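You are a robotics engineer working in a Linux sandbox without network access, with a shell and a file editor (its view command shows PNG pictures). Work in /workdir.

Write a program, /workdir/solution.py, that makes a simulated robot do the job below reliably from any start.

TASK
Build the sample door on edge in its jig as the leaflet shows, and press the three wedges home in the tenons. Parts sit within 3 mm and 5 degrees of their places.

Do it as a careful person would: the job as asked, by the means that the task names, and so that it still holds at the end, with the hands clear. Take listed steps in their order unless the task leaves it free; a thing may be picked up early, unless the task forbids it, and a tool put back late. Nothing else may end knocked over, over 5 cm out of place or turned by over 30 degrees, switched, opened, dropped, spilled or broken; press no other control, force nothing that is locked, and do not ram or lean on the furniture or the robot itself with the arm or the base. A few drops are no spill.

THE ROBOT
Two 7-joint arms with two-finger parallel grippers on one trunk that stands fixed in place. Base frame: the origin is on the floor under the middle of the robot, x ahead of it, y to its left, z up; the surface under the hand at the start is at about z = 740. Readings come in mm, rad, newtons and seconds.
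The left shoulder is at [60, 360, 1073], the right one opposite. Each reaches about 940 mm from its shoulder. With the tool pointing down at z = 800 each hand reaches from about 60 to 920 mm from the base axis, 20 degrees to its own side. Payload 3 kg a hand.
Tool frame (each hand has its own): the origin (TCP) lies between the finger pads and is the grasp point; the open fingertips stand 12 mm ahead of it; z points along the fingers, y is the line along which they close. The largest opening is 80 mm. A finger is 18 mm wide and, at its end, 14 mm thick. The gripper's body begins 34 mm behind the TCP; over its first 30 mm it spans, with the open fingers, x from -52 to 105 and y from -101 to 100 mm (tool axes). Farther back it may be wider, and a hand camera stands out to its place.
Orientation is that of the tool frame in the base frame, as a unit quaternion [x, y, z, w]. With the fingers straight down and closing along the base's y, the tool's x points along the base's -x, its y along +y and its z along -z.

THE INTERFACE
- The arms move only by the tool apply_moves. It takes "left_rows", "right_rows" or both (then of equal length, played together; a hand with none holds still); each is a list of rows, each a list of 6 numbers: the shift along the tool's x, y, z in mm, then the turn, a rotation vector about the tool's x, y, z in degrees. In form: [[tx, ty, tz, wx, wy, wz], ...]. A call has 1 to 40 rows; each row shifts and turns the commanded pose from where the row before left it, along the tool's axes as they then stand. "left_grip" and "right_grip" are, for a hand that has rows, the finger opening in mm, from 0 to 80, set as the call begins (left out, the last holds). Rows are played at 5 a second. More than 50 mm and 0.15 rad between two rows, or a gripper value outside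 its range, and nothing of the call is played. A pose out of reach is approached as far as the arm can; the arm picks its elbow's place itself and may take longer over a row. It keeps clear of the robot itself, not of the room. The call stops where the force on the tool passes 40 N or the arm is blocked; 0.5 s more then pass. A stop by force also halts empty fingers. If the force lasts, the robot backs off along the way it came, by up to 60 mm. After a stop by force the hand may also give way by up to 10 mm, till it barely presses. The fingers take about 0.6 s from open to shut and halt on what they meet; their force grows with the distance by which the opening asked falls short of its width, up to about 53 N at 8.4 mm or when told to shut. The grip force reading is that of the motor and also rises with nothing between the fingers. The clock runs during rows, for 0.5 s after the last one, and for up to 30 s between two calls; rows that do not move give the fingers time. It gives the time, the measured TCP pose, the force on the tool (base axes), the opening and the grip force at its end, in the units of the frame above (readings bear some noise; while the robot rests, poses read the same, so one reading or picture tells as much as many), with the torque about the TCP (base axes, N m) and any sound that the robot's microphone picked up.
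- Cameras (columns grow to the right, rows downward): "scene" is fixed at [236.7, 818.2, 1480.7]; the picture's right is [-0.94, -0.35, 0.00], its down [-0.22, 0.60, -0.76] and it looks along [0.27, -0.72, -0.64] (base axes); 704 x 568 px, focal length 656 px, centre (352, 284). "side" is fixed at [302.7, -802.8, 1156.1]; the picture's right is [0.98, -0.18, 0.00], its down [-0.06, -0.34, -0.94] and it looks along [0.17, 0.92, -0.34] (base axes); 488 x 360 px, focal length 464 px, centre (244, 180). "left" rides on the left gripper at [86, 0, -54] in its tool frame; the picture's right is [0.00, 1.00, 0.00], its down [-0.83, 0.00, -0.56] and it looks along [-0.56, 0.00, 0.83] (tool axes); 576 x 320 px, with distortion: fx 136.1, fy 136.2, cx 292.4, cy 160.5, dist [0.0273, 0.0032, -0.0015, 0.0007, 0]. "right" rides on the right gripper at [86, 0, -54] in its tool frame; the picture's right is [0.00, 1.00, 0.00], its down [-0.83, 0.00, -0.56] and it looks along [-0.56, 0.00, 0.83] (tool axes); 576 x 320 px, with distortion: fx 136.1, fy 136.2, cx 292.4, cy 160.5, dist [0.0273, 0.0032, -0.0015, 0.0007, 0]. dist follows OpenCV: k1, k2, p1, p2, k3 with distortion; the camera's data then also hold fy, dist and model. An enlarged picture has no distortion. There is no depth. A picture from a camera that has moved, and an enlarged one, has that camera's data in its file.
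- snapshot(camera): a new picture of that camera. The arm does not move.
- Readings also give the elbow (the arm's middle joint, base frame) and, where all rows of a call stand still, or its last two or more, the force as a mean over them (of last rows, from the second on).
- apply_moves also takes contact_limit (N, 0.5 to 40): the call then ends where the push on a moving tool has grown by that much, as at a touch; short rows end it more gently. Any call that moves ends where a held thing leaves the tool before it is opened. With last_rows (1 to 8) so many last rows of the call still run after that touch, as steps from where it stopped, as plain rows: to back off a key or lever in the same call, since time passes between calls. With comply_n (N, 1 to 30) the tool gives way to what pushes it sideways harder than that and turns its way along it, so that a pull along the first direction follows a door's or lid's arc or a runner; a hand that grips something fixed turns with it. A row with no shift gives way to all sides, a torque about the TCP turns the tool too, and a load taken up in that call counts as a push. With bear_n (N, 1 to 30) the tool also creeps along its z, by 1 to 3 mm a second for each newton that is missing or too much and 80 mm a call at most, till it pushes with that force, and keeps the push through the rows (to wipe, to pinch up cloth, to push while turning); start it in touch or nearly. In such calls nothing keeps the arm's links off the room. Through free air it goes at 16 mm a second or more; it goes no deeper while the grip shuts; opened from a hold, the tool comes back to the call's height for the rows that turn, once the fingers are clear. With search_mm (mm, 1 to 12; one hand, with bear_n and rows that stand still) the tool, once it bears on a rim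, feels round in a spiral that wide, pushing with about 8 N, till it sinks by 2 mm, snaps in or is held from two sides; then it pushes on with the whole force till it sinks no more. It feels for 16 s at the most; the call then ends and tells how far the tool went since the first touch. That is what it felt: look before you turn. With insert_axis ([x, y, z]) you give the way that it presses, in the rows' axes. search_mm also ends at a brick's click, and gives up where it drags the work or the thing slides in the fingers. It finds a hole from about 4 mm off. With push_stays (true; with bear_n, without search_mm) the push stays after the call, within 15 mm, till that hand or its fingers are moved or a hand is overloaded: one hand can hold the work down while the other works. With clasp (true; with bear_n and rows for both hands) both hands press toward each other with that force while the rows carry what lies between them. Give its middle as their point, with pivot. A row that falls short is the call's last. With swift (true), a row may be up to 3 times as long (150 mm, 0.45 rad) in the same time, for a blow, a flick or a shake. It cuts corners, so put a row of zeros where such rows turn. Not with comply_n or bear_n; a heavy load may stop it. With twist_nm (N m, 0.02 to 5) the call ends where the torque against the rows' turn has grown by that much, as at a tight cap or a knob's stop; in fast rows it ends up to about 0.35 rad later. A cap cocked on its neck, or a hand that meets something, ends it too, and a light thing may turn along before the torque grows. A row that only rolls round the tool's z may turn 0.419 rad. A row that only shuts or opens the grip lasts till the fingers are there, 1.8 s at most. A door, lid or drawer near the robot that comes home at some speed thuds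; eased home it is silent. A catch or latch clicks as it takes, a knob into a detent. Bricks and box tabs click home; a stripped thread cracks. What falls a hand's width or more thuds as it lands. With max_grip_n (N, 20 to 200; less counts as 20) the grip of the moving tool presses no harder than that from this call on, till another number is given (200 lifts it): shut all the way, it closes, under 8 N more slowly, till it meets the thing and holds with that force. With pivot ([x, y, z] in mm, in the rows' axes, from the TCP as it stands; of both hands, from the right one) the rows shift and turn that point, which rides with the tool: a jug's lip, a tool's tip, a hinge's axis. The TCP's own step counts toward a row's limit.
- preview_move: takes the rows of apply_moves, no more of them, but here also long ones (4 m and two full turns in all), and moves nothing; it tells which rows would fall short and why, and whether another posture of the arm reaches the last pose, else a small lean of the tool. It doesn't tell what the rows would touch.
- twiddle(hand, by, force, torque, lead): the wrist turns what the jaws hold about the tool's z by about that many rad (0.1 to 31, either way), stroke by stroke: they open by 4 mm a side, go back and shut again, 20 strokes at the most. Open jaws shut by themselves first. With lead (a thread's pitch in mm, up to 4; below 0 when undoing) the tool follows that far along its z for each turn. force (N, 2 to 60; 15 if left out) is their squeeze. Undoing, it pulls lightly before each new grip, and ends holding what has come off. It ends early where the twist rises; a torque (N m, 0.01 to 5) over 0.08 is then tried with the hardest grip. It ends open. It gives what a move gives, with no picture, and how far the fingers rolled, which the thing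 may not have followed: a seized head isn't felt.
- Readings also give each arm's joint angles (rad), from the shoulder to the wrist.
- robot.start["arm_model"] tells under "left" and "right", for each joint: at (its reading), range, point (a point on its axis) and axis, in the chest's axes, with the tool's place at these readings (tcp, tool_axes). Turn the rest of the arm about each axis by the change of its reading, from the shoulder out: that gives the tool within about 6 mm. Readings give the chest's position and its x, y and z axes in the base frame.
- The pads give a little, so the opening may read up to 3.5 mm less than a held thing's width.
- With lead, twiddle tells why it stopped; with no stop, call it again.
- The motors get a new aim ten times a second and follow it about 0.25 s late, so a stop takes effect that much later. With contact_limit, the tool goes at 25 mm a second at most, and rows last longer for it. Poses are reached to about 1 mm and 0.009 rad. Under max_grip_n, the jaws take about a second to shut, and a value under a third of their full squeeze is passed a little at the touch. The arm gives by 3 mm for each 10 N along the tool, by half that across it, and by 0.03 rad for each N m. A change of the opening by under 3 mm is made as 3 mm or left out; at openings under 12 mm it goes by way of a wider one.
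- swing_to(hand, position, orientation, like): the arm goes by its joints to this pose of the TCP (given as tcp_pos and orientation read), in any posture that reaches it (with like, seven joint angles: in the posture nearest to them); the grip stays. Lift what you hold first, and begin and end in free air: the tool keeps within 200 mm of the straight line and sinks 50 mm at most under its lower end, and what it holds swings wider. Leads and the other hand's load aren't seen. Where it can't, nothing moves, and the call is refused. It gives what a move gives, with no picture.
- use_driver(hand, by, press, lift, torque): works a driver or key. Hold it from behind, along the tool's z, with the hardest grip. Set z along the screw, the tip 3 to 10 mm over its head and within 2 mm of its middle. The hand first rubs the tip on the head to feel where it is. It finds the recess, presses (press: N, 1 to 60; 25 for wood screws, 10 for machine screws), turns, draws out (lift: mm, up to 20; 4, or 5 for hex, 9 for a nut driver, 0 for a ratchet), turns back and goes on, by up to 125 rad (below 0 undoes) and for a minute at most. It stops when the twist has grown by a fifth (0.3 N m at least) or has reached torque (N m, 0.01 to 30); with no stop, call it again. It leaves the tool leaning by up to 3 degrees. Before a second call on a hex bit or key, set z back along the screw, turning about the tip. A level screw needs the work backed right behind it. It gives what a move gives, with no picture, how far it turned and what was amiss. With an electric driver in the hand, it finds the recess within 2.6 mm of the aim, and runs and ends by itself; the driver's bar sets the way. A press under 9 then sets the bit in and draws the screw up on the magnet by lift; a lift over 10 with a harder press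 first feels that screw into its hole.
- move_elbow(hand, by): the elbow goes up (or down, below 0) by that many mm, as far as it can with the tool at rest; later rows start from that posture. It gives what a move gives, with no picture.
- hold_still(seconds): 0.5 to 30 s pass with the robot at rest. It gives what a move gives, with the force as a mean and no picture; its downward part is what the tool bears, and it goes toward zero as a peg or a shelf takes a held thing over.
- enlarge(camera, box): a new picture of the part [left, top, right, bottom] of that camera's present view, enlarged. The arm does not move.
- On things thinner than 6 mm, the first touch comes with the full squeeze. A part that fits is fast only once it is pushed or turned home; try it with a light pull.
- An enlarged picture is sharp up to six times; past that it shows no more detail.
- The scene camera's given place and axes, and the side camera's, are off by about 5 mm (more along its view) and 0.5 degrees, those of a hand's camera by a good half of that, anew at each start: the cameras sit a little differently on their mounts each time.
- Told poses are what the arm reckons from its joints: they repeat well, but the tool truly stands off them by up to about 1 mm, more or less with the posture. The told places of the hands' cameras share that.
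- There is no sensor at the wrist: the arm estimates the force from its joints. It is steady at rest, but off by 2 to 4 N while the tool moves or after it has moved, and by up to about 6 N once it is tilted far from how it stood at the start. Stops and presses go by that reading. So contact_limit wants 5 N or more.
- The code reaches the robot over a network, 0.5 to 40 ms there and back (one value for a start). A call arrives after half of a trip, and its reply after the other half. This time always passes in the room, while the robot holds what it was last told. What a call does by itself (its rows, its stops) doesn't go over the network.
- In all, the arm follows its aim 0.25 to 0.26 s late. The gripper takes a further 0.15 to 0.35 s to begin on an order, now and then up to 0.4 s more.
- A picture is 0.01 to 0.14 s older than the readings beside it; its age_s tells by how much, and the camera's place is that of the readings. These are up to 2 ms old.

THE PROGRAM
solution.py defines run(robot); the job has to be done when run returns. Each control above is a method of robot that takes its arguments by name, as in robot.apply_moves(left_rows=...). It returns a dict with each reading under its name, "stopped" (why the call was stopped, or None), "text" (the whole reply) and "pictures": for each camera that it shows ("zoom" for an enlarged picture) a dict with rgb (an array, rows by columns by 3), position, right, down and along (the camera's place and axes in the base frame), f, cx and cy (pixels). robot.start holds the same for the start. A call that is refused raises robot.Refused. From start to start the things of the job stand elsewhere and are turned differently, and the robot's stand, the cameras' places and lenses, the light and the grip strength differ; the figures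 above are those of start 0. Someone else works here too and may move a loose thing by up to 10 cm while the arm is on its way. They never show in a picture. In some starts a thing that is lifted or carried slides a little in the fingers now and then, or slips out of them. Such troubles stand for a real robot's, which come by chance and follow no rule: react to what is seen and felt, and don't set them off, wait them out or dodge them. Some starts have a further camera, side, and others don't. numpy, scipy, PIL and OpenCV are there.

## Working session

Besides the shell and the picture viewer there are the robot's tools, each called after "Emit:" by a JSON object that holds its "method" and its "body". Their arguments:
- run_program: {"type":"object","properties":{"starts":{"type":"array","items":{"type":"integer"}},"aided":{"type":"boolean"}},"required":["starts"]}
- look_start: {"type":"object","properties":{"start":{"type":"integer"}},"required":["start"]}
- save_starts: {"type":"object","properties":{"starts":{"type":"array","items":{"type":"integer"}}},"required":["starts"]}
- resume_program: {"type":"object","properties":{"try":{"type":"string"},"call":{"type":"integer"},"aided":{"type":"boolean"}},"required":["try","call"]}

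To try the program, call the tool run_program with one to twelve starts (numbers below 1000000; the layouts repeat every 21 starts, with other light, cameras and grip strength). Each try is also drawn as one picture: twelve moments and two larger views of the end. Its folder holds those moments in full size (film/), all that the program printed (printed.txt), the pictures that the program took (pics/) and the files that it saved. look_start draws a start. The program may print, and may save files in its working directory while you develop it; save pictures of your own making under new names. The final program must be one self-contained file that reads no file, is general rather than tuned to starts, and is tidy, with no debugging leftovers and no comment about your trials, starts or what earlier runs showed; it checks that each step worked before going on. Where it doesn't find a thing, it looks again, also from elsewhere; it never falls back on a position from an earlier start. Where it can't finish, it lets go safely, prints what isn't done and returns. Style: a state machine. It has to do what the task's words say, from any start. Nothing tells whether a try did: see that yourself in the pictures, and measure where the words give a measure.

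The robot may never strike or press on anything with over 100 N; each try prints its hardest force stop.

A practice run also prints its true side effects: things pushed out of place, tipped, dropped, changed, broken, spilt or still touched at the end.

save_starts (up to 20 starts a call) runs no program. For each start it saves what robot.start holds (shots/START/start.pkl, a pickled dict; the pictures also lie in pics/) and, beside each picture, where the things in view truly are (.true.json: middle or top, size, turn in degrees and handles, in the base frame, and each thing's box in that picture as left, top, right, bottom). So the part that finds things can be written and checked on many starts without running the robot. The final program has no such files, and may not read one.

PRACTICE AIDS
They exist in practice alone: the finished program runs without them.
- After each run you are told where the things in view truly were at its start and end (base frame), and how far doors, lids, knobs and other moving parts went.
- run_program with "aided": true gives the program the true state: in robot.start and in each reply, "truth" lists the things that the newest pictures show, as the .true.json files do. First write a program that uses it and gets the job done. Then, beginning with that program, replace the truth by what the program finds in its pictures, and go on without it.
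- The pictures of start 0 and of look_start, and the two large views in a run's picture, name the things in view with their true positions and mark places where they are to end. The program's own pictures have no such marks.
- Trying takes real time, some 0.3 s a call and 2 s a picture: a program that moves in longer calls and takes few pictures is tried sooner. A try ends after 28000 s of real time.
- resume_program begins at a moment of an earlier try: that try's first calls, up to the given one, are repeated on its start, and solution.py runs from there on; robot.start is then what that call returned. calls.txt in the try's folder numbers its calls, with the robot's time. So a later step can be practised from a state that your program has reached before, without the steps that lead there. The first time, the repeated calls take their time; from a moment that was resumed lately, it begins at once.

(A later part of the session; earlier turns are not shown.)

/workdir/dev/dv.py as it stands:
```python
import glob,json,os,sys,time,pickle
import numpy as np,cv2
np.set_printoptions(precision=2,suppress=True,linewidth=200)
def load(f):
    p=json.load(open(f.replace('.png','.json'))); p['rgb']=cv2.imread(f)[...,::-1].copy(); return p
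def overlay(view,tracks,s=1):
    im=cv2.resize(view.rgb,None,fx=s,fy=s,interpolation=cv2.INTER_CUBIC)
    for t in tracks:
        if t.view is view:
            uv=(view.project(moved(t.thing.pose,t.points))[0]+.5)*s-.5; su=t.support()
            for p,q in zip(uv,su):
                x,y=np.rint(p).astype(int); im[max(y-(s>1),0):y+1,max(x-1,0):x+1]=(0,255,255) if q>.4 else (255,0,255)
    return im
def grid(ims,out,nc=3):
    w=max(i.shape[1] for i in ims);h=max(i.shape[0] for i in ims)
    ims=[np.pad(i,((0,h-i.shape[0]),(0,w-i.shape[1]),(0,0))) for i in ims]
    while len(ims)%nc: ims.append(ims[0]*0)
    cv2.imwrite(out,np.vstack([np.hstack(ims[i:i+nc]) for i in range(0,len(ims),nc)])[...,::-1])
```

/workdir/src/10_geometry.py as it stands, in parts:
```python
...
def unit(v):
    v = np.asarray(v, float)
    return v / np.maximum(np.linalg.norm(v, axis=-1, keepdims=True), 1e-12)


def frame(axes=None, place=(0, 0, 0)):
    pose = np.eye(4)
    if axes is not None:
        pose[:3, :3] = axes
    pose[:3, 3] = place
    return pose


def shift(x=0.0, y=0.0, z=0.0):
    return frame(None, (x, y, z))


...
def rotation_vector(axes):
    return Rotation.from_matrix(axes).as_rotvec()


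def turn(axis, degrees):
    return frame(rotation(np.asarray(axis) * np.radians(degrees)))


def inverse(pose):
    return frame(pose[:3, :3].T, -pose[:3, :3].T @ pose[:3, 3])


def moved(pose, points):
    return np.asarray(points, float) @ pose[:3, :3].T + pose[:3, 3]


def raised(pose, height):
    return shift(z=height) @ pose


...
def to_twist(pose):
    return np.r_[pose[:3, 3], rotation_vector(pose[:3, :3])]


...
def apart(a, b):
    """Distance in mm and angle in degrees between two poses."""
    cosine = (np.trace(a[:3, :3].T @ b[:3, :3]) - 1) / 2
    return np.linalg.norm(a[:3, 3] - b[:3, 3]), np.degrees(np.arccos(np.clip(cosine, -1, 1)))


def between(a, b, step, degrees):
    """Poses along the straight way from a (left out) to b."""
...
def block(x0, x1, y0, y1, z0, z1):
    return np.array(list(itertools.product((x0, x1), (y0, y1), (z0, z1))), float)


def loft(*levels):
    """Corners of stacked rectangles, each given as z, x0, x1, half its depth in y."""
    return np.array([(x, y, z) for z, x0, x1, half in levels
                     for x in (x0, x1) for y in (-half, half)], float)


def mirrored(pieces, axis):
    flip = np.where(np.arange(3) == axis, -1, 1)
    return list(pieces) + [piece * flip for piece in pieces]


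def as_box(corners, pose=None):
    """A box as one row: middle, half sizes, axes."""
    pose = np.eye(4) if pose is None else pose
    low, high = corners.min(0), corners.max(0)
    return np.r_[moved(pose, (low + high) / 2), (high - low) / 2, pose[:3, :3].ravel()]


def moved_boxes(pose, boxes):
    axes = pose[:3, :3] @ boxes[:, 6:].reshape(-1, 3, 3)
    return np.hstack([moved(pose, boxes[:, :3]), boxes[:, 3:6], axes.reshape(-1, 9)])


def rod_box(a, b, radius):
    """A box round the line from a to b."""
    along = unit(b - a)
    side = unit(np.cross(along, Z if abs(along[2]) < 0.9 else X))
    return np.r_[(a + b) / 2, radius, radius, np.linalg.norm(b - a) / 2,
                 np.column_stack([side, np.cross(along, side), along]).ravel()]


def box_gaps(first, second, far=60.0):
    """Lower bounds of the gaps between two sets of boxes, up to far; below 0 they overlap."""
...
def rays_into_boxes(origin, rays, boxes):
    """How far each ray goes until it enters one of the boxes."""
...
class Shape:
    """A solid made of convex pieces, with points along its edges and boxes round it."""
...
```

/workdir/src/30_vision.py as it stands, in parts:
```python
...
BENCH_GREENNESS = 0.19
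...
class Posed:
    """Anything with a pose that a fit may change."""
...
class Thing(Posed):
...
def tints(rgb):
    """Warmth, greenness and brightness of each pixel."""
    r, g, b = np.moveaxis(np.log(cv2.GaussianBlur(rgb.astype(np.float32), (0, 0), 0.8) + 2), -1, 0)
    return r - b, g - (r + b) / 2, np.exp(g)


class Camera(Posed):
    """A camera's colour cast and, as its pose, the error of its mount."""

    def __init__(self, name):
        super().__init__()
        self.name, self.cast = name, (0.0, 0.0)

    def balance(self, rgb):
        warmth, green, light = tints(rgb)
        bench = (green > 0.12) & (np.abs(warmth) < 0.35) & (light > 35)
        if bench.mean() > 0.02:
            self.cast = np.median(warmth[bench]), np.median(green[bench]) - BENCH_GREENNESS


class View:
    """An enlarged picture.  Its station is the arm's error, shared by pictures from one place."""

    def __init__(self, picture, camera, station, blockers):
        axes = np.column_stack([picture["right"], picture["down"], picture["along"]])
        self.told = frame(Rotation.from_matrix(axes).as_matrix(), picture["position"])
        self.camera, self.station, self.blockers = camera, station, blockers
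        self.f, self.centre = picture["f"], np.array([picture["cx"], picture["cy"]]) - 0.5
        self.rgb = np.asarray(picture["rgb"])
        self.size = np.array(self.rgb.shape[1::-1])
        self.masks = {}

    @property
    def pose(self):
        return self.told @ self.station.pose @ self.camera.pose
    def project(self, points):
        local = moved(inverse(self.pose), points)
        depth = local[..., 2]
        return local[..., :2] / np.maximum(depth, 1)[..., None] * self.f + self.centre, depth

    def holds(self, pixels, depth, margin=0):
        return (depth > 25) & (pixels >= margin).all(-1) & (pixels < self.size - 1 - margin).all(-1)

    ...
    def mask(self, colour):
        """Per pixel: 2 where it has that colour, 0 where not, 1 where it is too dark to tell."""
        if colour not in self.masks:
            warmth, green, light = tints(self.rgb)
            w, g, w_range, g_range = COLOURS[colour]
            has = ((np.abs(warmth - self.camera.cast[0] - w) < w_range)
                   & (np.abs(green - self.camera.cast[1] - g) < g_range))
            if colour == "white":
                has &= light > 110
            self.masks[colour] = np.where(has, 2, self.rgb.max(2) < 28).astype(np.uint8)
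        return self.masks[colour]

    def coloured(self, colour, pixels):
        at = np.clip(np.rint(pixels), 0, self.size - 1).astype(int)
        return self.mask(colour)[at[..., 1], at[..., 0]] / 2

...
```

View /workdir/pics/m0.png

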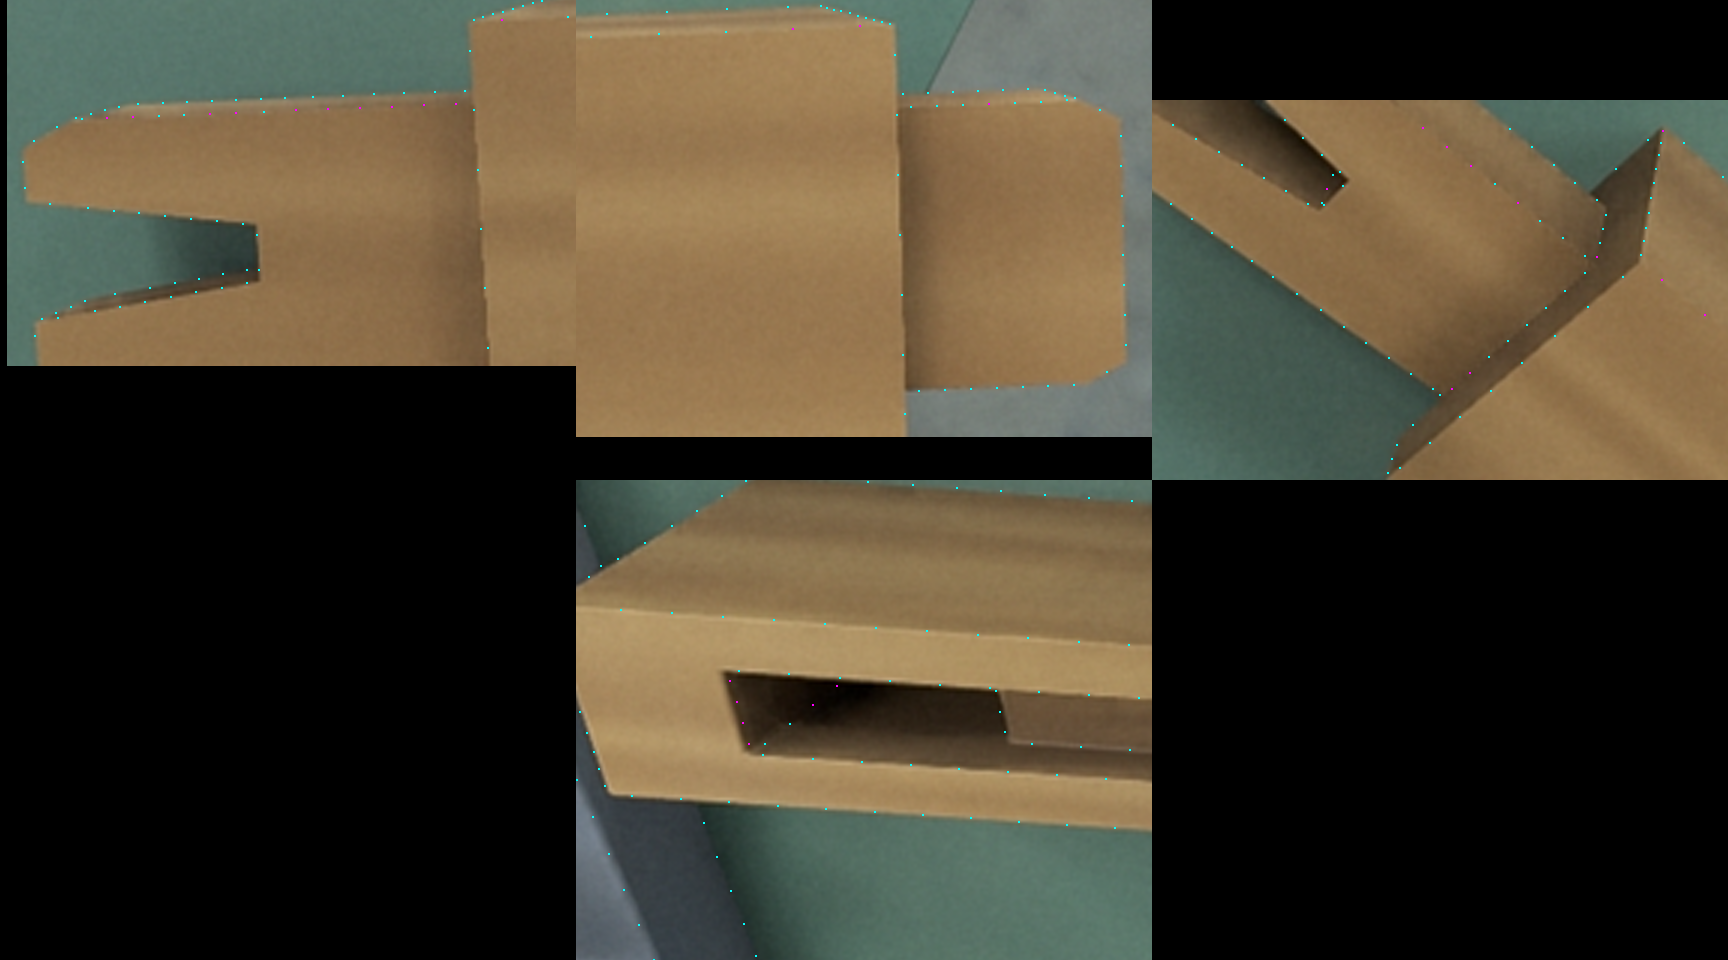

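```bash
cd /workdir
cat > src/20_models.py <<'E'

# ---------------------------------------------------------------- the kit, the bench and the hand
# A part's x runs along the door, its y through the door and its z upward, as it sits when built.

PITCH, SLOT, GROOVE = 132.0, 4.9, 6.0       # between rails; half width and depth of the grooves
JIG_FLOOR, STILE_HALF = 8.0, 18.0
RAIL_HALF, SHOULDER_LOW, SHOULDER_HIGH, FORK_DEPTH = 88.5, -69.5, 50.5, 18.0
BOARD_HALF, WEDGE_HALF = 21.7, 19.0


def jig_shape():
    walls = mirrored(mirrored([block(45, 180, 11.5, 40, JIG_FLOOR, 26)], 1)
                     + [block(160.7, 180, -11.5, 11.5, JIG_FLOOR, 26)], 0)
    pieces = [block(-180, 180, -40, 40, 0, JIG_FLOOR)] + walls
    return Shape(pieces, "grey", [as_box(piece) for piece in pieces], spacing=7)


def stand_shape(half_x, half_y, height, slots=()):
    rims = [[(x + a * 5, b * 11.6, height), (x + c * 5, d * 11.6, height)] for x in slots
            for a, b, c, d in ((-1, -1, 1, -1), (1, -1, 1, 1), (1, 1, -1, 1), (-1, 1, -1, -1))]
    return Shape([block(-half_x, half_x, -half_y, half_y, 0, height)], "grey", lines=rims, spacing=7)


def stile_shape(through):
    """The hinge stile is grooved on top; the lock stile underneath, and its mortises go through."""
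    low, high = (GROOVE - 18, 18) if through else (-18, 18 - GROOVE)
    core = [block(11.5, PITCH - 11.5, -SLOT, SLOT, low, high),
            block(PITCH + 11.5, 144.4, -SLOT, SLOT, low, high), block(144.4, 160, -SLOT, SLOT, -18, 18)]
    floor = [] if through else [block(-160, 160, -SLOT, SLOT, -18, -3)]
    cheeks = mirrored([block(-160, 160, SLOT, 11, -18, 18)], 1)
    return Shape(cheeks + mirrored(core, 0) + floor, "wood", spacing=7)


def rail_shape(both_grooves):
    """An end rail is grooved on its +x side, the lock rail on both sides."""
    root = RAIL_HALF - FORK_DEPTH
    pieces = mirrored([block(-18, 18, SLOT, 11, SHOULDER_LOW, SHOULDER_HIGH)], 1) + [
        block(-18 + GROOVE * both_grooves, 18 - GROOVE, -SLOT, SLOT, SHOULDER_LOW, SHOULDER_HIGH),
        loft((SHOULDER_LOW, -11, 11, 4.5), (-85.5, -11, 11, 4.5), (-RAIL_HALF, -9.2, 9.2, 4.5)),
        block(-11, 11, -4.5, 4.5, SHOULDER_HIGH, root)]
    pieces += mirrored([loft((root, 2.2, 11, 4.5), (84.6, 4.2, 11, 4.5), (RAIL_HALF, 4.75, 9, 4.5))], 0)
    boxes = [as_box(block(-18, 18, -11, 11, SHOULDER_LOW, SHOULDER_HIGH)),
             as_box(block(-11, 11, -4.5, 4.5, -RAIL_HALF, RAIL_HALF))]
    return Shape(pieces, "wood", boxes)


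def board_shape(colour):
    face = block(-51.2, 51.2, -4.5, 4.5, 2.3 - BOARD_HALF, BOARD_HALF - 2.3)
    return Shape([np.vstack([face, block(-53.4, 53.4, -2.3, 2.3, -BOARD_HALF, BOARD_HALF)])], colour)


def leaflet_shape():
    """The leaning sheet and its prop; the origin is the middle of its foot, x leads away from the reader."""
    run, rise, depth, half = 133.0, 265.0, 193.0, 210.0
    sheet = np.array([(x + dx, y, z) for x, z in ((0, 0), (run, rise)) for dx in (0, 1) for y in (-half, half)])
    lean = turn(Y, np.degrees(np.arctan2(run, rise)))
    boxes = [as_box(block(0, 12, -half, half, 0, np.hypot(run, rise)), lean),
             as_box(block(20, depth, -half, half, 0, 4)),
             as_box(block(run - 60, depth - 25, -half, half, 0, 110)),
             as_box(block(run - 20, run + 35, -half, half, 110, 220))]
    return Shape([sheet], "white", boxes, spacing=10)


SHAPES = {"hinge stile": stile_shape(False), "lock stile": stile_shape(True),
          "end rail": rail_shape(False), "lock rail": rail_shape(True),
          "red board": board_shape("red"), "white board": board_shape("white"),
          "wedge": Shape([loft((-WEDGE_HALF, -2.1, 2.1, 4.3), (WEDGE_HALF, -6.95, 6.95, 4.3))], "brown", spacing=3),
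          "jig": jig_shape(), "rail stand": stand_shape(130, 58, 24, (-35, 35, 105)),
          "wedge stand": stand_shape(75, 25, 16), "board rack": stand_shape(131, 68, 16),
          "leaflet": leaflet_shape()}

# The fixtures are screwed to the bench.  Its frame lies under the jig's middle, x across the jig.
FIXTURES = {"jig": turn(Z, 90), "rail stand": shift(-45, 290), "wedge stand": shift(-40, 405),
            "board rack": shift(-45, -300)}
BENCH_TOP = block(-255, 345, -1500, 480, -40, 0)
SURROUNDINGS = np.array([as_box(BENCH_TOP), as_box(block(375, 500, -1500, 1500, -700, 1500)),
                         as_box(block(-255, 345, -1500, -530, 0, 35)),
                         as_box(block(110, 345, -1500, -640, 0, 280)),
                         as_box(block(-255, 500, 720, 1500, -700, 1500))])
WORK_AREA = block(-345, 375, -530, 560, 0, 0)
RACK_SLOTS = [shift(44 * i - 110, 0, 5 + BOARD_HALF) @ turn(Z, 90) for i in range(6)]
WEDGE_SLOTS = [shift(48 * i - 48, 0, 4 + WEDGE_HALF) @ turn(Z, 90) for i in range(3)]

# The hand in its tool frame: body, flange, wrist, side box, camera and the camera's stalk.
HAND_BODY = np.array([as_box(block(-21, 21, -103, 103, -110, -34)), as_box(block(-33, 33, -33, 33, -110, -91)),
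                      as_box(block(-46, 46, -103, 103, -155, -109)), as_box(block(-50, 50, -50, 50, -295, -155)),
                      as_box(block(-54, -27, -17, 17, -85, -45)),
                      as_box(block(-13.5, 13.5, -14, 14, -14, 13), shift(92.5, 0, -66) @ turn(Y, -34)),
                      rod_box(np.array([85.0, 0, -72]), np.array([25.0, 0, -99]), 7)])


def hand_boxes(opening):
    half = opening / 2
    finger = [block(-9.3, 9.3, half, half + 14.7, -6, 12), block(-10, 10, half + 7, half + 20, -16, -6),
              block(-11, 11, half + 10, half + 26.5, -34, -16)]
    return np.vstack([[as_box(piece) for piece in mirrored(finger, 1)], HAND_BODY])

E
cat > src/40_arm.py <<'E'

# ---------------------------------------------------------------- arms

DOWN = frame(np.diag([-1.0, 1.0, -1.0]))
READY = np.array([0.0, 0.0, 0.0, 2.1, 0.0, 1.0, 0.0])


class Trouble(Exception):
    """A step did not go as planned."""


def rotation_errors(wanted, actual):
    return Rotation.from_matrix(wanted @ actual.transpose(0, 2, 1)).as_rotvec()


class Arm:
    """One arm: its kinematics, its latest readings and what it holds."""

    def __init__(self, name, start):
        self.name, self.side = name, 1 if name == "left" else -1
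        model = start["arm_model"][name]
        chest = frame(np.transpose(start["chest axes"]), start["chest position"])
        self.zero, (self.low, self.high) = np.array(model["at"]), np.transpose(model["range"])
        self.pivots, self.axes = moved(chest, model["point"]), unit(model["axis"]) @ chest[:3, :3].T
        self.tool_zero = chest @ frame(Rotation.from_matrix(np.transpose(model["tool_axes"])).as_matrix(),
                                       model["tcp"])
        self.read(start)
        picture = start["pictures"][name]
        axes = Rotation.from_matrix(np.column_stack([picture["right"], picture["down"], picture["along"]]))
        self.mount = inverse(frame(self.tool_zero[:3, :3], self.tool[:3, 3])) @ frame(
            axes.as_matrix(), picture["position"])
        self.camera = Camera(name, picture)
        self.held, self.grip = None, None       # the held thing and its pose in the tool frame

    def read(self, reply):
        self.tool = frame(Rotation.from_quat(reply[self.name + "_orientation"]).as_matrix(),
                          reply[self.name + "_tcp_pos"])
        self.joints = np.array(reply[self.name + "_joint angles"])
        self.opening = reply[self.name + "_gripper_width"]
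        self.force = np.array(reply[self.name + "_ft_force"])

    def forward(self, joints):
        """For rows of joint angles: tool poses, and each joint's pivot and axis."""
        joints = np.atleast_2d(joints)
        axes, place = np.eye(3)[None], np.zeros((1, 3))
        pivots, directions = np.empty((2, len(joints), 7, 3))
        for i, (pivot, axis) in enumerate(zip(self.pivots, self.axes)):
            pivots[:, i], directions[:, i] = axes @ pivot + place, axes @ axis
            angle, cross = (joints[:, i] - self.zero[i])[:, None, None], np.cross(np.eye(3), axis)
            axes = axes @ (np.eye(3) + np.sin(angle) * cross + (1 - np.cos(angle)) * (cross @ cross))
            place = pivots[:, i] - axes @ pivot
        tools = np.tile(np.eye(4), (len(joints), 1, 1))
        tools[:, :3, :3], tools[:, :3, 3] = axes @ self.tool_zero[:3, :3], axes @ self.tool_zero[:3, 3] + place
        return tools, pivots, directions

    def solve(self, tools, joints, rounds=25):
        """Joint angles for the tool poses, from the given ones on, and which poses were reached."""
        tools = np.reshape(tools, (-1, 4, 4))
        joints = np.array(np.broadcast_to(joints, (len(tools), 7)))
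        for count in range(rounds + 1):
            now, pivots, axes = self.forward(joints)
            error = np.hstack([(tools[:, :3, 3] - now[:, :3, 3]) / 300,
                               rotation_errors(tools[:, :3, :3], now[:, :3, :3])])
            size = np.linalg.norm(error, axis=1, keepdims=True)
            if count == rounds:
                return joints, size[:, 0] < 0.004
            rates = np.concatenate([np.cross(axes, now[:, None, :3, 3] - pivots) / 300, axes], axis=2)
            ease = (READY - joints) * (0.15, 0, 0.15, 0, 0.05, 0, 0) * (count < rounds - 4)
            rest = error * np.minimum(1, 0.6 / np.maximum(size, 1e-9)) - (ease[:, None] @ rates)[:, 0]
            square = rates.transpose(0, 2, 1) @ rates + 0.004 * np.eye(6)
            joints = np.clip(joints + ease + (rates @ np.linalg.solve(square, rest[..., None]))[..., 0],
                             self.low, self.high)

    def postures(self, tools):
        """An easy posture for each tool pose and its strain, which is infinite out of reach."""
        tools = np.reshape(tools, (-1, 4, 4))
        seeds = np.tile(READY, (len(tools), 1))
        wrist = tools[:, :3, 3] - 200 * tools[:, :3, 2] - self.pivots[0]
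        seeds[:, 0] = np.arctan2(wrist[:, 1], wrist[:, 0]) * np.sign(self.axes[0, 2])
        now, _, axes = self.forward(seeds)
        spin = Rotation.from_matrix(tools[:, :3, :3] @ now[:, :3, :3].transpose(0, 2, 1)).as_quat()
        roll = 2 * np.arctan2((spin[:, :3] * axes[:, 6]).sum(1), spin[:, 3])
        middle = (self.low[6] + self.high[6]) / 2
        seeds[:, 6] = np.clip((roll - middle + np.pi) % (2 * np.pi) - np.pi + middle, self.low[6], self.high[6])
        joints, reached = self.solve(tools, seeds)
        return joints, np.where(reached, self.strain(joints), np.inf)

    def strain(self, joints):
        """Grows as joints near their ends or the elbow nears the stretch."""
        room = np.minimum(joints - self.low, self.high - joints)
        room[:, 3] = np.minimum(room[:, 3], joints[:, 3] - 0.55)
        cost = (np.maximum(0.5 - room, 0) ** 2).sum(1) * 12 + 0.15 * joints[:, 4] ** 2
        return np.where(room.min(1) > 0.1, cost, np.inf)

    def link_boxes(self, pivots):
        """Boxes round the upper arm, forearm and wrist, for one posture's pivots."""
        shoulder, elbow, wrist = pivots[0], pivots[3], pivots[4]
        along = unit(wrist - elbow)
        return np.array([rod_box(shoulder, elbow, 70), rod_box(elbow - 60 * along, wrist - 150 * along, 70),
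                         rod_box(wrist - 150 * along, wrist + 55 * along, 72)])

    def boxes(self):
        """Boxes round the whole arm as it stands."""
        return np.vstack([moved_boxes(self.tool, hand_boxes(self.opening)),
                          self.link_boxes(self.forward(self.joints)[1][0]), self.base_box()])

    def base_box(self):
        return rod_box(self.pivots[0] - 340 * Z, self.pivots[0] + 70 * Z, 95)

    def gaps(self, tools, obstacles, opening=None, load=None, joints=None):
        """For each tool pose, the least gap from the obstacles to the hand, its load and (with joints) the links."""
        own = hand_boxes(self.opening if opening is None else opening)
        if load is not None:
            own = np.vstack([own, load])
        tools = np.reshape(tools, (-1, 4, 4))
        boxes = [moved_boxes(tool, own) for tool in tools]
        if joints is not None:
            boxes = [np.vstack([b, self.link_boxes(p)[1:]]) for b, p in zip(boxes, self.forward(joints)[1])]
        return box_gaps(np.vstack(boxes), obstacles).reshape(len(tools), -1).min(1)

    def load(self):
        return None if self.held is None else self.held.boxes(self.grip)

    def route(self, goal, obstacles):
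        """Tool poses that lead to the goal posture clear of the obstacles, or None."""
        ends = np.array([self.joints, goal])
        tools = self.forward(ends)[0]
        needed = min(15.0, 0.85 * self.gaps(tools, obstacles, None, self.load(), ends).min())
        needed = min(needed, needed / 0.7)
        top = tools[:, 2, 3].max()
        vias = [[]]
        for height in (0, 50, 110, 180):
            for back in (0, 80, 160):
                lifted = [shift(-back, 0, top + height - tool[2, 3]) @ tool for tool in tools]
                joints, reached = self.solve(lifted, ends)
                vias += [[joints[i] for i in pick] for pick in ((0,), (1,), (0, 1)) if reached[list(pick)].all()]
        chance = np.random.default_rng(0)
        vias += [[ends[0] + chance.normal(0, 0.25, 7), ends[1] + chance.normal(0, 0.25, 7)] for _ in range(40)]
        for via in vias:
            stops = np.clip([self.joints, *via, goal], self.low, self.high)
            joints = np.vstack([np.linspace(a, b, 2 + int(self.travel(a, b) / 12))[1:]
                                for a, b in zip(stops, stops[1:])])
            path = self.forward(joints)[0]
            if all(self.gaps(path[k::3], obstacles, None, self.load(), joints[k::3]).min() >= needed
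                   for k in range(min(3, len(path)))):
                return path
        return None

    def travel(self, a, b):
        """Roughly how far the hand's corners move between two postures."""
        tools = self.forward(np.linspace(a, b, 5))[0]
        return sum(max(d, 3.5 * angle) for d, angle in map(apart, tools, tools[1:]))

E
python3 - <<'E'
import re
s=open('/workdir/src/30_vision.py').read()
a=s.index('class Camera(Posed):'); b=s.index('class View:')
s=s[:a]+'''class Camera(Posed):
    """A camera's lens and colour cast and, as its pose, the error of its mount."""

    def __init__(self, name, picture):
        super().__init__()
        self.name, self.cast, self.light = name, (0.0, 0.0), 90.0
        self.size = np.array(picture["rgb"].shape[1::-1])
        self.lens = np.array([[picture["f"], 0, picture["cx"]],
                              [0, picture.get("fy", picture["f"]), picture["cy"]], [0, 0, 1]], float)
        self.distortion = np.array(picture.get("dist", np.zeros(5)), float)
        self.balance([picture["rgb"]])

    def balance(self, pictures):
        """Take the green bench as the measure of colour and brightness."""
        warmth, green, light = np.hstack([np.reshape(tints(rgb), (3, -1)) for rgb in pictures])
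        bench = (green > 0.12) & (np.abs(warmth) < 0.35) & (light > 30)
        if bench.mean() > 0.02:
            self.cast = np.median(warmth[bench]), np.median(green[bench]) - BENCH_GREENNESS
            self.light = np.median(light[bench])

    def pixels(self, local):
        """Where points, given in the camera's frame, lie in its whole picture."""
        slopes = np.clip(local[:, :2] / np.maximum(local[:, 2:], 1), -3, 3)
        return cv2.projectPoints(np.column_stack([slopes, np.ones(len(local))]), np.zeros(3), np.zeros(3),
                                 self.lens, self.distortion)[0][:, 0]


'''+s[b:]
s=s.replace("has &= light > 110","has &= light > 1.25 * self.camera.light")
open('/workdir/src/30_vision.py','w').write(s)
E
cat > dev/t1.py <<'E'
exec(open('dev/dv.py').read())
t0=time.time()
for f in sorted(glob.glob('src/[0-4]*.py')): exec(open(f).read())
print('load',time.time()-t0,{k:len(v.points) for k,v in SHAPES.items()})
for s in (0,1,5,8,13):
    st=pickle.load(open(f'shots/{s}/start.pkl','rb'))
    if s==0: A={n:Arm(n,st) for n in('left','right')}
    for n in ('left','right'):
        a=Arm(n,st); print(s,n,a.mount[:3,3],np.degrees(rotation_vector(a.mount[:3,:3])),a.camera.lens[[0,0,1],[0,2,2]],a.camera.distortion[:2],a.tool[:3,3],'fk',to_twist(inverse(A[n].forward(a.joints)[0][0])@a.tool)[:3],a.joints,a.postures(a.tool)[0][0])
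t0=time.time(); q,c=A['left'].postures([shift(500,200,800)@turn(Z,y)@DOWN for y in range(-180,180,1)]); print(time.time()-t0,c[::15],q[::15,6])
print([ (x,A['left'].postures(shift(60+x,360,760)@DOWN)[1][0].round(2)) for x in range(200,840,40)])
E
python3 dev/t1.py
```

```text
load 0.4871535301208496 {'hinge stile': 508, 'lock stile': 580, 'end rail': 528, 'lock rail': 628, 'red board': 244, 'white board': 244, 'wedge': 80, 'jig': 642, 'rail stand': 322, 'wedge stand': 148, 'board rack': 256, 'leaflet': 284}
0 left [ 87.05  -0.22 -54.42] [-26.85 -26.71  87.12] [136.1 292.4 160.5] [0.03 0.  ] [ 598.3  199.7 1095.3] fk [-0.   -0.16  0.82] [ 0.2   0.02  0.09  1.97 -0.    1.14  0.29] [ 0.15  0.03  0.14  1.97 -0.    1.14  0.29]
0 right [ 86.42  -0.59 -55.07] [-26.87 -26.72  87.1 ] [136.1 292.4 160.5] [0.03 0.  ] [ 594.5 -267.   995.2] fk [ 0.25 -0.09  1.14] [ 0.1   0.07  0.08  2.18 -0.01  0.89  0.18] [ 0.09  0.07  0.08  2.18 -0.01  0.88  0.18]
1 left [ 86.71   0.55 -54.48] [-26.79 -26.82  87.03] [136.1 292.4 160.5] [0.03 0.  ] [581.  133.7 993.7] fk [-0.05  0.   -0.29] [ 0.32  0.15  0.09  2.09 -0.02  0.9   0.42] [ 0.22  0.15  0.2   2.09 -0.04  0.9   0.44]
1 right [ 86.88  -0.14 -55.03] [-26.77 -26.81  87.05] [136.1 292.4 160.5] [0.03 0.  ] [ 566.5 -333.8 1000.2] fk [ 0.01  0.16 -0.03] [ 0.03 -0.03  0.02  2.3   0.    0.87  0.05] [ 0.03 -0.03  0.03  2.3   0.    0.87  0.05]
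5 left [ 87.33  -0.34 -54.45] [-26.89 -26.74  87.11] [136.1 292.4 160.5] [0.03 0.  ] [479.5  76.4 994.9] fk [-0.49  0.28 -0.03] [ 0.52 -0.03  0.07  2.31  0.    0.86  0.59] [ 0.31 -0.03  0.29  2.31  0.01  0.86  0.59]
5 right [ 86.82  -0.67 -55.07] [-26.88 -26.72  87.1 ] [136.1 292.4 160.5] [0.03 0.  ] [ 500.1 -269.6 1081.3] fk [ 0.23 -0.3   0.9 ] [ 0.11 -0.3   0.08  2.37  0.03  1.07  0.18] [ 0.1  -0.3   0.1   2.37  0.03  1.07  0.18]
8 left [ 86.71   0.58 -54.49] [-26.81 -26.76  86.95] [136.1 292.4 160.5] [0.03 0.  ] [ 514.1  196.  1072. ] fk [-0.47 -0.05 -0.24] [ 0.28 -0.19  0.07  2.29  0.01  1.05  0.34] [ 0.17 -0.19  0.17  2.28  0.04  1.05  0.32]
8 right [ 87.02   0.2  -55.07] [-26.8  -26.78  86.93] [136.1 292.4 160.5] [0.03 0.  ] [ 694.3 -360.   979.4] fk [-0.27 -1.3   0.13] [0.   0.35 0.   1.84 0.   0.95 0.  ] [ 0.    0.35  0.    1.84 -0.    0.95  0.  ]
13 left [ 85.47   0.66 -54.54] [-26.71 -26.89  87.1 ] [136.1 292.4 160.5] [0.03 0.  ] [ 630.    25.9 1070. ] fk [-0.24 -0.34  0.73] [ 0.46  0.35  0.08  1.6  -0.03  1.19  0.55] [ 0.32  0.36  0.24  1.6  -0.09  1.2   0.59]
13 right [ 85.9    0.77 -55.3 ] [-26.73 -26.89  87.11] [136.1 292.4 160.5] [0.03 0.  ] [ 551.7 -357.4 1097.3] fk [0.28 0.11 0.96] [ 0.01 -0.19  0.    2.21  0.    1.11  0.01] [ 0.   -0.19  0.    2.21  0.    1.12  0.  ]
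0.049161434173583984 [0.   0.   0.   0.   0.   0.   0.   0.   0.   0.   0.   0.   0.   0.   0.   0.   0.   0.4   inf  inf  inf 1.31 0.06 0.  ] [-2.69 -2.43 -2.17 -1.91 -1.65 -1.38 -1.12 -0.86 -0.6  -0.34 -0.07  0.19  0.45  0.71  0.97  1.23  1.5   1.76  2.02  2.08 -3.65 -3.48 -3.22 -2.95]
[(200, np.float64(inf)), (240, np.float64(inf)), (280, np.float64(inf)), (320, np.float64(1.63)), (360, np.float64(0.78)), (400, np.float64(0.22)), (440, np.float64(0.0)), (480, np.float64(0.0)), (520, np.float64(0.0)), (560, np.float64(0.0)), (600, np.float64(0.0)), (640, np.float64(0.0)), (680, np.float64(0.0)), (720, np.float64(0.0)), (760, np.float64(0.0)), (800, np.float64(inf))]
```

```bash
cd /workdir; cat > src/50_finding.py <<'E'

# ---------------------------------------------------------------- finding things

BENCH_HEIGHT = 740.0


def plane_pixels(view, origin, step):
    """The homography from a level grid, columns along x and rows along y, to the picture."""
    back = inverse(view.pose)
    local = np.column_stack([back[:3, 0] * step, back[:3, 1] * step, moved(back, origin)])
    return np.array([[view.f, 0, view.centre[0]], [0, view.f, view.centre[1]], [0, 0, 1]]) @ local


def on_plane(view, image, origin, step, size):
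    """A one-channel image as it falls on a level grid; 0 outside the picture."""
    warp = plane_pixels(view, origin, step)
    ahead = warp[2, 0] * np.arange(size[0]) + (warp[2, 1] * np.arange(size[1]) + warp[2, 2])[:, None] > 25
    return cv2.warpPerspective(image, warp, size, flags=cv2.INTER_NEAREST | cv2.WARP_INVERSE_MAP) * ahead


def depths(view, boxes, coarse=4):
    """For each pixel, the depth at which the boxes begin."""
    size = view.size // coarse
    pixels = (np.stack(np.meshgrid(*map(np.arange, size)), -1).reshape(-1, 2) + 0.5) * coarse - 0.5
    rays = view.rays(pixels)
    depth = np.minimum(rays_into_boxes(view.pose[:3, 3], rays, boxes), 1e4) * (rays @ view.pose[:3, 2])
    depth = cv2.erode(depth.reshape(size[::-1]).astype(np.float32), np.ones((3, 3)))
    return cv2.resize(depth, tuple(view.size), interpolation=cv2.INTER_NEAREST)


def colour_share(views, colour, origin, step, size, boxes=()):
    """For each cell of a level grid, the share of the views that show the colour, and their number."""
    has, seen = np.zeros((2, size[1], size[0]), np.float32)
    for view in views:
        free = depths(view, np.vstack([view.blockers, *boxes])) > 2000
        state = on_plane(view, np.where(free, view.mask(colour) + 1, 0).astype(np.uint8), origin, step, size)
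        has += state == 3
        seen += state > 0
    return has / np.maximum(seen, 1), seen


def find_bench(views):
    """The bench's frame, from the pattern of grey fixtures on its green top, and how well it matches."""
    origin, step, size, half = np.array([-300.0, -1200.0, BENCH_HEIGHT + 18]), 5.0, (360, 480), 115
    grey = colour_share(views, "grey", origin, step, size)[0] - colour_share(views, "green", origin, step, size)[0]
    best = (-np.inf, None)
    for yaw in np.arange(-40, 41, 2):
        pattern = np.zeros((2 * half + 1,) * 2, np.float32)
        patches = [(block(-200, 120, -430, 460, 0, 0), -1)] + [
            (moved(pose, SHAPES[name].corners), 2) for name, pose in FIXTURES.items()]
        for corners, value in patches:
            cells = np.rint(moved(turn(Z, yaw), corners)[:, :2] / step + half).astype(np.int32)
            cv2.fillConvexPoly(pattern, cv2.convexHull(cells), value)
        match = cv2.filter2D(grey, -1, pattern / np.abs(pattern).sum(), borderType=cv2.BORDER_CONSTANT)
        _, score, _, (i, j) = cv2.minMaxLoc(match)
        if score > best[0]:
            best = score, shift(origin[0] + i * step, origin[1] + j * step, BENCH_HEIGHT) @ turn(Z, yaw)
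    return best[1], best[0]


def find_leaflet(views, bench):
    """The leaflet's pose, from its white foot and sides against the green top, and how well it matches."""
    across = np.linspace(-200, 200, 15)
    white = [(0.5 * z, y, z) for y in across for z in (5, 10)] + [
        (0.5 * z, y, z) for y in (-205, 205) for z in range(10, 260, 15)]
    green = [(x, y, 0) for y in across for x in (-8, -18)] + [
        (x, y, 0) for y in (-220, 220) for x in range(-10, 10, 3)]
    beside = [(0.5 * z, y, z) for y in (-218, 218) for z in range(10, 130, 8)]
    pose, spread = bench @ shift(170, -10), np.array([150.0, 200.0, 24.0])
    for _ in range(3):
        trials = [pose @ shift(x, y) @ turn(Z, yaw)
                  for x, y, yaw in itertools.product(*np.linspace(-spread, spread, 21).T)]
        stack, score = np.array(trials), np.zeros(len(trials))
        for points, colour, weight in ((white, "white", 1.0), (green, "green", 0.6), (beside, "green", 0.4)):
            points = np.array(points, float) @ stack[:, :3, :3].transpose(0, 2, 1) + stack[:, None, :3, 3]
            has, seen = np.zeros((2, len(trials)))
            for view in views:
                pixels, depth = view.project(points)
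                inside = view.holds(pixels, depth)
                has += (inside * view.coloured(colour, pixels)).sum(1)
                seen += inside.sum(1)
            score += weight * has / (seen + 5)
        pose, spread = trials[score.argmax()], spread / 4
    return pose, score.max() / 2

E
cat > src/60_cell.py <<'E'

# ---------------------------------------------------------------- the robot in its workplace

class Cell:
    """The robot, the things round it and the plain means to move and look among them."""

    def __init__(self, robot):
        self.robot, self.reply = robot, robot.start
        self.arms = [Arm(name, robot.start) for name in ("left", "right")]
        self.bench, self.things = None, []

    def other(self, arm):
        return self.arms[arm is self.arms[0]]

    def take(self, reply):
        self.reply = reply
        for arm in self.arms:
            arm.read(reply)
            if arm.held:
                arm.held.pose = arm.tool @ arm.grip
        return reply["stopped"]

    def room(self, skip=()):
        """Boxes round the furniture and round all things but the skipped and the held ones."""
        if self.bench is None:
            return np.array([as_box(block(0, 1500, -1500, 1500, 0, BENCH_HEIGHT + 60))])
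        held = [arm.held for arm in self.arms]
        return np.vstack([moved_boxes(self.bench, SURROUNDINGS)]
                         + [thing.boxes() for thing in self.things if thing not in skip and thing not in held])

    def obstacles(self, arm, skip=()):
        other = self.other(arm)
        load = [other.held.boxes()] if other.held and other.held not in (*skip, arm.held) else []
        return np.vstack([self.room(skip), other.boxes(), arm.base_box(), *load])

    # -- moving

    @staticmethod
    def rows(poses):
        twists = [to_twist(inverse(a) @ b) for a, b in zip(poses, poses[1:])]
        return [[*map(float, twist[:3]), *map(float, np.degrees(twist[3:]))] for twist in twists]

    def follow(self, arm, poses, **options):
        """Take the tool through the poses.  Returns why it stopped, or None."""
        rows = self.rows([arm.tool, *poses])
        for first in range(0, len(rows), 40):
            stopped = self.take(self.robot.apply_moves(**{arm.name + "_rows": rows[first:first + 40]}, **options))
            if stopped:
                return stopped
        return None

    def straight(self, arm, tool, step=20.0, **options):
        return self.follow(arm, between(arm.tool, tool, step, step / 4), **options)

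    def set_grip(self, arm, opening, **options):
        return self.follow(arm, [arm.tool], **{arm.name + "_grip": float(opening)}, **options)

    def travel(self, arm, tool):
        """Go round all obstacles to a pose in free air."""
        joints, strain = arm.postures(tool)
        if not np.isfinite(strain[0]):
            raise Trouble(f"the {arm.name} hand cannot reach its next place")
        path = arm.route(joints[0], self.obstacles(arm))
        if path is None and not self.other(arm).held and self.park(self.other(arm)):
            path = arm.route(joints[0], self.obstacles(arm))
        if path is None:
            raise Trouble(f"the {arm.name} hand finds no free way")
        poses = [arm.tool]
        for pose, following in zip(path, path[1:]):
            distance, angle = apart(poses[-1], following)
            if distance > (30 if arm.held else 42) or angle > 7.5 or len(poses) == 1:
                poses += between(poses[-1], pose, 45, 8)
        stopped = self.follow(arm, poses[1:] + between(poses[-1], tool, 15, 4))
        if stopped:
            raise Trouble(f"the {arm.name} hand was stopped on its way: {stopped}")
        distance, angle = apart(arm.tool, tool)
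        if distance > 8 or angle > 3:
            raise Trouble(f"the {arm.name} hand fell short of its place")
        if distance > 1.5 or angle > 0.6:
            self.straight(arm, tool)

    def park(self, arm):
        """Send an arm to its resting place.  False if it is there already."""
        rest = shift(400, 400 * arm.side, BENCH_HEIGHT + 380) @ DOWN
        if apart(arm.tool, rest)[0] < 10:
            return False
        self.travel(arm, rest)
        return True

    # -- looking

    def shoot(self, arm, points, fineness, most=4):
        """Enlarged pictures that cover the points at about that many mm a pixel."""
        camera = arm.camera
        local = moved(inverse(arm.tool @ arm.mount @ camera.pose), points)
        pixels = camera.pixels(local)
        inside = (local[:, 2] > 25) & (pixels > 0).all(1) & (pixels < camera.size * (1, 0.9)).all(1)
        if not inside.any():
            return []
        pixels, depth = pixels[inside], np.median(local[inside, 2])
        low, high = pixels.min(0) - 4, pixels.max(0) + 4
        zoom = np.clip(depth / camera.lens[0, 0] / fineness, 1, 6)
        while True:
            counts = np.ceil((high - low) * zoom / camera.size - 0.02).astype(int)
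            cells = np.unique(((pixels - low) / (high - low) * counts).astype(int), axis=0)
            if len(cells) <= most:
                break
            zoom *= 0.93
        half = camera.size / np.clip((camera.size * counts / (high - low)).min(), 1, 6) / 2
        blockers = np.vstack([moved_boxes(arm.tool, hand_boxes(arm.opening)), self.other(arm).boxes()])
        blockers = np.delete(blockers, [11, 12], 0)     # the camera itself and its stalk
        station, views = Posed(), []
        for cell in cells:
            middle = np.clip(low + (cell + 0.5) * (high - low) / counts, half, camera.size - half)
            box = np.rint([*(middle - half), *(middle + half)]).astype(int).tolist()
            views.append(View(self.robot.enlarge(camera=arm.name, box=box)["pictures"]["zoom"],
                              camera, station, blockers))
        return views

    def viewpoints(self, arm, target, eyes):
        """Tool poses with the camera at one of the eyes and the target well in its picture, and their costs."""
        turns = np.array([(turn(Z, yaw) @ turn(Y, pitch) @ turn(X, roll) @ DOWN)[:3, :3] for yaw, pitch, roll
                          in itertools.product(range(0, 360, 20), (-30, -15, 0, 15, 30), (-20, 0, 20))])
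        tools, costs = [], []
        for eye, cost in eyes:
            sight = (target - eye) @ (turns @ arm.mount[:3, :3])
            across, down = (sight[:, :2] / np.maximum(sight[:, 2:], 1)).T
            for i in np.flatnonzero((np.abs(across) < 0.7) & (down > -0.7) & (down < 0.05)):
                tools.append(frame(turns[i], eye - turns[i] @ arm.mount[:3, 3]))
                costs.append(cost + across[i] ** 2 + 2 * (down[i] + 0.3) ** 2 + 2 * (1 + turns[i, 2, 2]))
        return np.array(tools).reshape(-1, 4, 4), np.array(costs)

    def aim(self, arm, target, eyes, wanted=None, hiding=(), keep_off=()):
        """Bring the camera to the best of the eyes, [(place, cost)], from which it sees the wanted points."""
        tools, costs = self.viewpoints(arm, target, eyes)
        if not len(tools):
            return False
        joints, strain = arm.postures(tools)
        costs = costs + strain + 0.25 * np.abs(joints - arm.joints).max(1)
        obstacles, ranked = np.vstack([self.obstacles(arm), *keep_off]), []
        hiding = np.vstack([self.other(arm).boxes(), *hiding])
        for i in np.argsort(costs)[:400]:
            if not np.isfinite(costs[i]) or len(ranked) > 2 and costs[i] > min(ranked)[0]:
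                break
            if arm.gaps(tools[i], obstacles, None, arm.load(), joints[i])[0] > 22:
                hidden = 0.0
                if wanted is not None:
                    eye = (tools[i] @ arm.mount)[:3, 3]
                    boxes = np.vstack([hiding, moved_boxes(tools[i], hand_boxes(arm.opening)[:7])])
                    hidden = np.mean(rays_into_boxes(eye, unit(wanted - eye), boxes)
                                     < np.linalg.norm(wanted - eye, axis=1) - 3)
                ranked.append((costs[i] + 4 * hidden, i))
        for _, i in sorted(ranked)[:3]:
            if arm.route(joints[i], self.obstacles(arm)) is not None:
                self.travel(arm, tools[i])
                return True
        return False

    def thing(self, name):
        return next(thing for thing in self.things if thing.name == name)

    def area_points(self, area=WORK_AREA):
        low, high = area.min(0), area.max(0)
        return moved(self.bench, [(x, y, 15) for x in np.arange(low[0], high[0], 30)
                                  for y in np.arange(low[1], high[1], 30)])

    def first_look(self):
        """Find the bench, its fixtures and the leaflet from high above."""
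        ground = np.array([(x, y, BENCH_HEIGHT) for x in range(200, 1101, 50) for y in range(-700, 701, 50)])
        for arm in self.arms:
            self.straight(arm, raised(arm.tool, max(0, BENCH_HEIGHT + 400 - arm.tool[2, 3])), 35)
        views = []
        for x, y in ((420, 230), (520, 380), (330, 330)):
            for arm in self.arms:
                self.travel(arm, shift(x, y * arm.side, BENCH_HEIGHT + 400) @ DOWN)
            for arm in self.arms:
                new = self.shoot(arm, ground, 1.8, 4)
                arm.camera.balance([view.rgb for view in new])
                views += new
            bench, match = find_bench(views)
            leaflet, leaflet_match = find_leaflet(views, bench)
            note(f"bench {match:.2f} {bench[:3, 3].round()} leaflet {leaflet_match:.2f} {leaflet[:3, 3].round()}")
            if match > 0.4 and leaflet_match > 0.4:
                self.bench = bench
                self.things = [Thing(name, SHAPES[name], bench @ pose) for name, pose in FIXTURES.items()]
                self.things.append(Thing("leaflet", SHAPES["leaflet"], leaflet))
                return views
        raise Trouble("the jig was not found")

    def survey(self):
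        """Pictures of the whole work area from six places."""
        stations = {"left": (((-230, 90, 330), (-30, 40)), ((80, 380, 310), (60, 200)), ((-200, 430, 330), (-20, 330))),
                    "right": (((-20, -40, 350), (20, -20)), ((60, -300, 320), (20, -60)), ((-220, -330, 330), (-60, -200)))}
        views, area = [], self.area_points()
        for arm in self.arms:
            self.park(self.other(arm))
            for eye, target in stations[arm.name]:
                eye, target = moved(self.bench, [eye, (*target, 0)])
                eyes = [(eye + (dx, 0, dz), (abs(dx) + dz) / 100) for dx in (0, -70, 70, -140) for dz in (0, 70)]
                if self.aim(arm, target, eyes):
                    near = np.linalg.norm((area - (eye + target) / 2)[:, :2], axis=1) < 430
                    views += self.shoot(arm, area[near], 1.0, 4)
        return views

E
cat > build.sh <<'E'
#!/bin/bash
# ./build.sh -> core.py (library for dev) ; ./build.sh final -> solution.py
cd /workdir
cat src/*.py > core.py
if [ "$1" = final ]; then grep -v '^\s*note(' core.py > solution.py; fi
E
chmod +x build.sh; ./build.sh; cat > dev/hook.py <<'E'
import sys,os,time,pickle,traceback
sys.path.insert(0,'/workdir'); sys.dont_write_bytecode=True
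import numpy as np
np.set_printoptions(precision=2,suppress=True,linewidth=200)
import core
LOG=open('log.txt','w'); T0=time.time(); NOW=[0,0]
def note(*a): print(f'[{NOW[1]} {NOW[0]:.0f}s r{time.time()-T0:.0f} c{time.process_time():.0f}]',*a,file=LOG,flush=True)
core.note=note
class Spy:
    def __init__(s,r): s.r=r; s.start=r.start; s.Refused=r.Refused; s.truth=r.start.get('truth')
    def __getattr__(s,k):
        def f(**kw):
            rep=getattr(s.r,k)(**kw); NOW[1]+=1
            if 'time_s' in rep: NOW[0]=rep['time_s']
            if rep.get('truth'): s.truth=rep['truth']
            extra=[l for l in rep['text'].split('\n') if not l.startswith(('time_s','left_','right_','chest','left joints','right joints'))]
            if k not in('enlarge','preview_move') and (extra or rep['stopped']): note('   >',k,rep['stopped'],extra)
            return rep
        return f
def dump(cell,name,**kw):
    r=cell.robot; rep=cell.reply; cell.robot=None; cell.reply=None
    for v in kw.values():
        if isinstance(v,list):
            for x in v:
                if hasattr(x,'masks'): x.masks={}
    pickle.dump(dict(cell=cell,**kw),open(name,'wb')); cell.robot=r; cell.reply=rep
E
cat > solution.py <<'E'
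import sys
sys.path.insert(0,'/workdir/dev')
from hook import *
def run(robot):
    c=core.Cell(Spy(robot))
    first=c.first_look()
    views=c.survey()
    note(len(first),len(views))
    dump(c,'survey.pkl',first=first,views=views)
E
```

```text
(no output)
```

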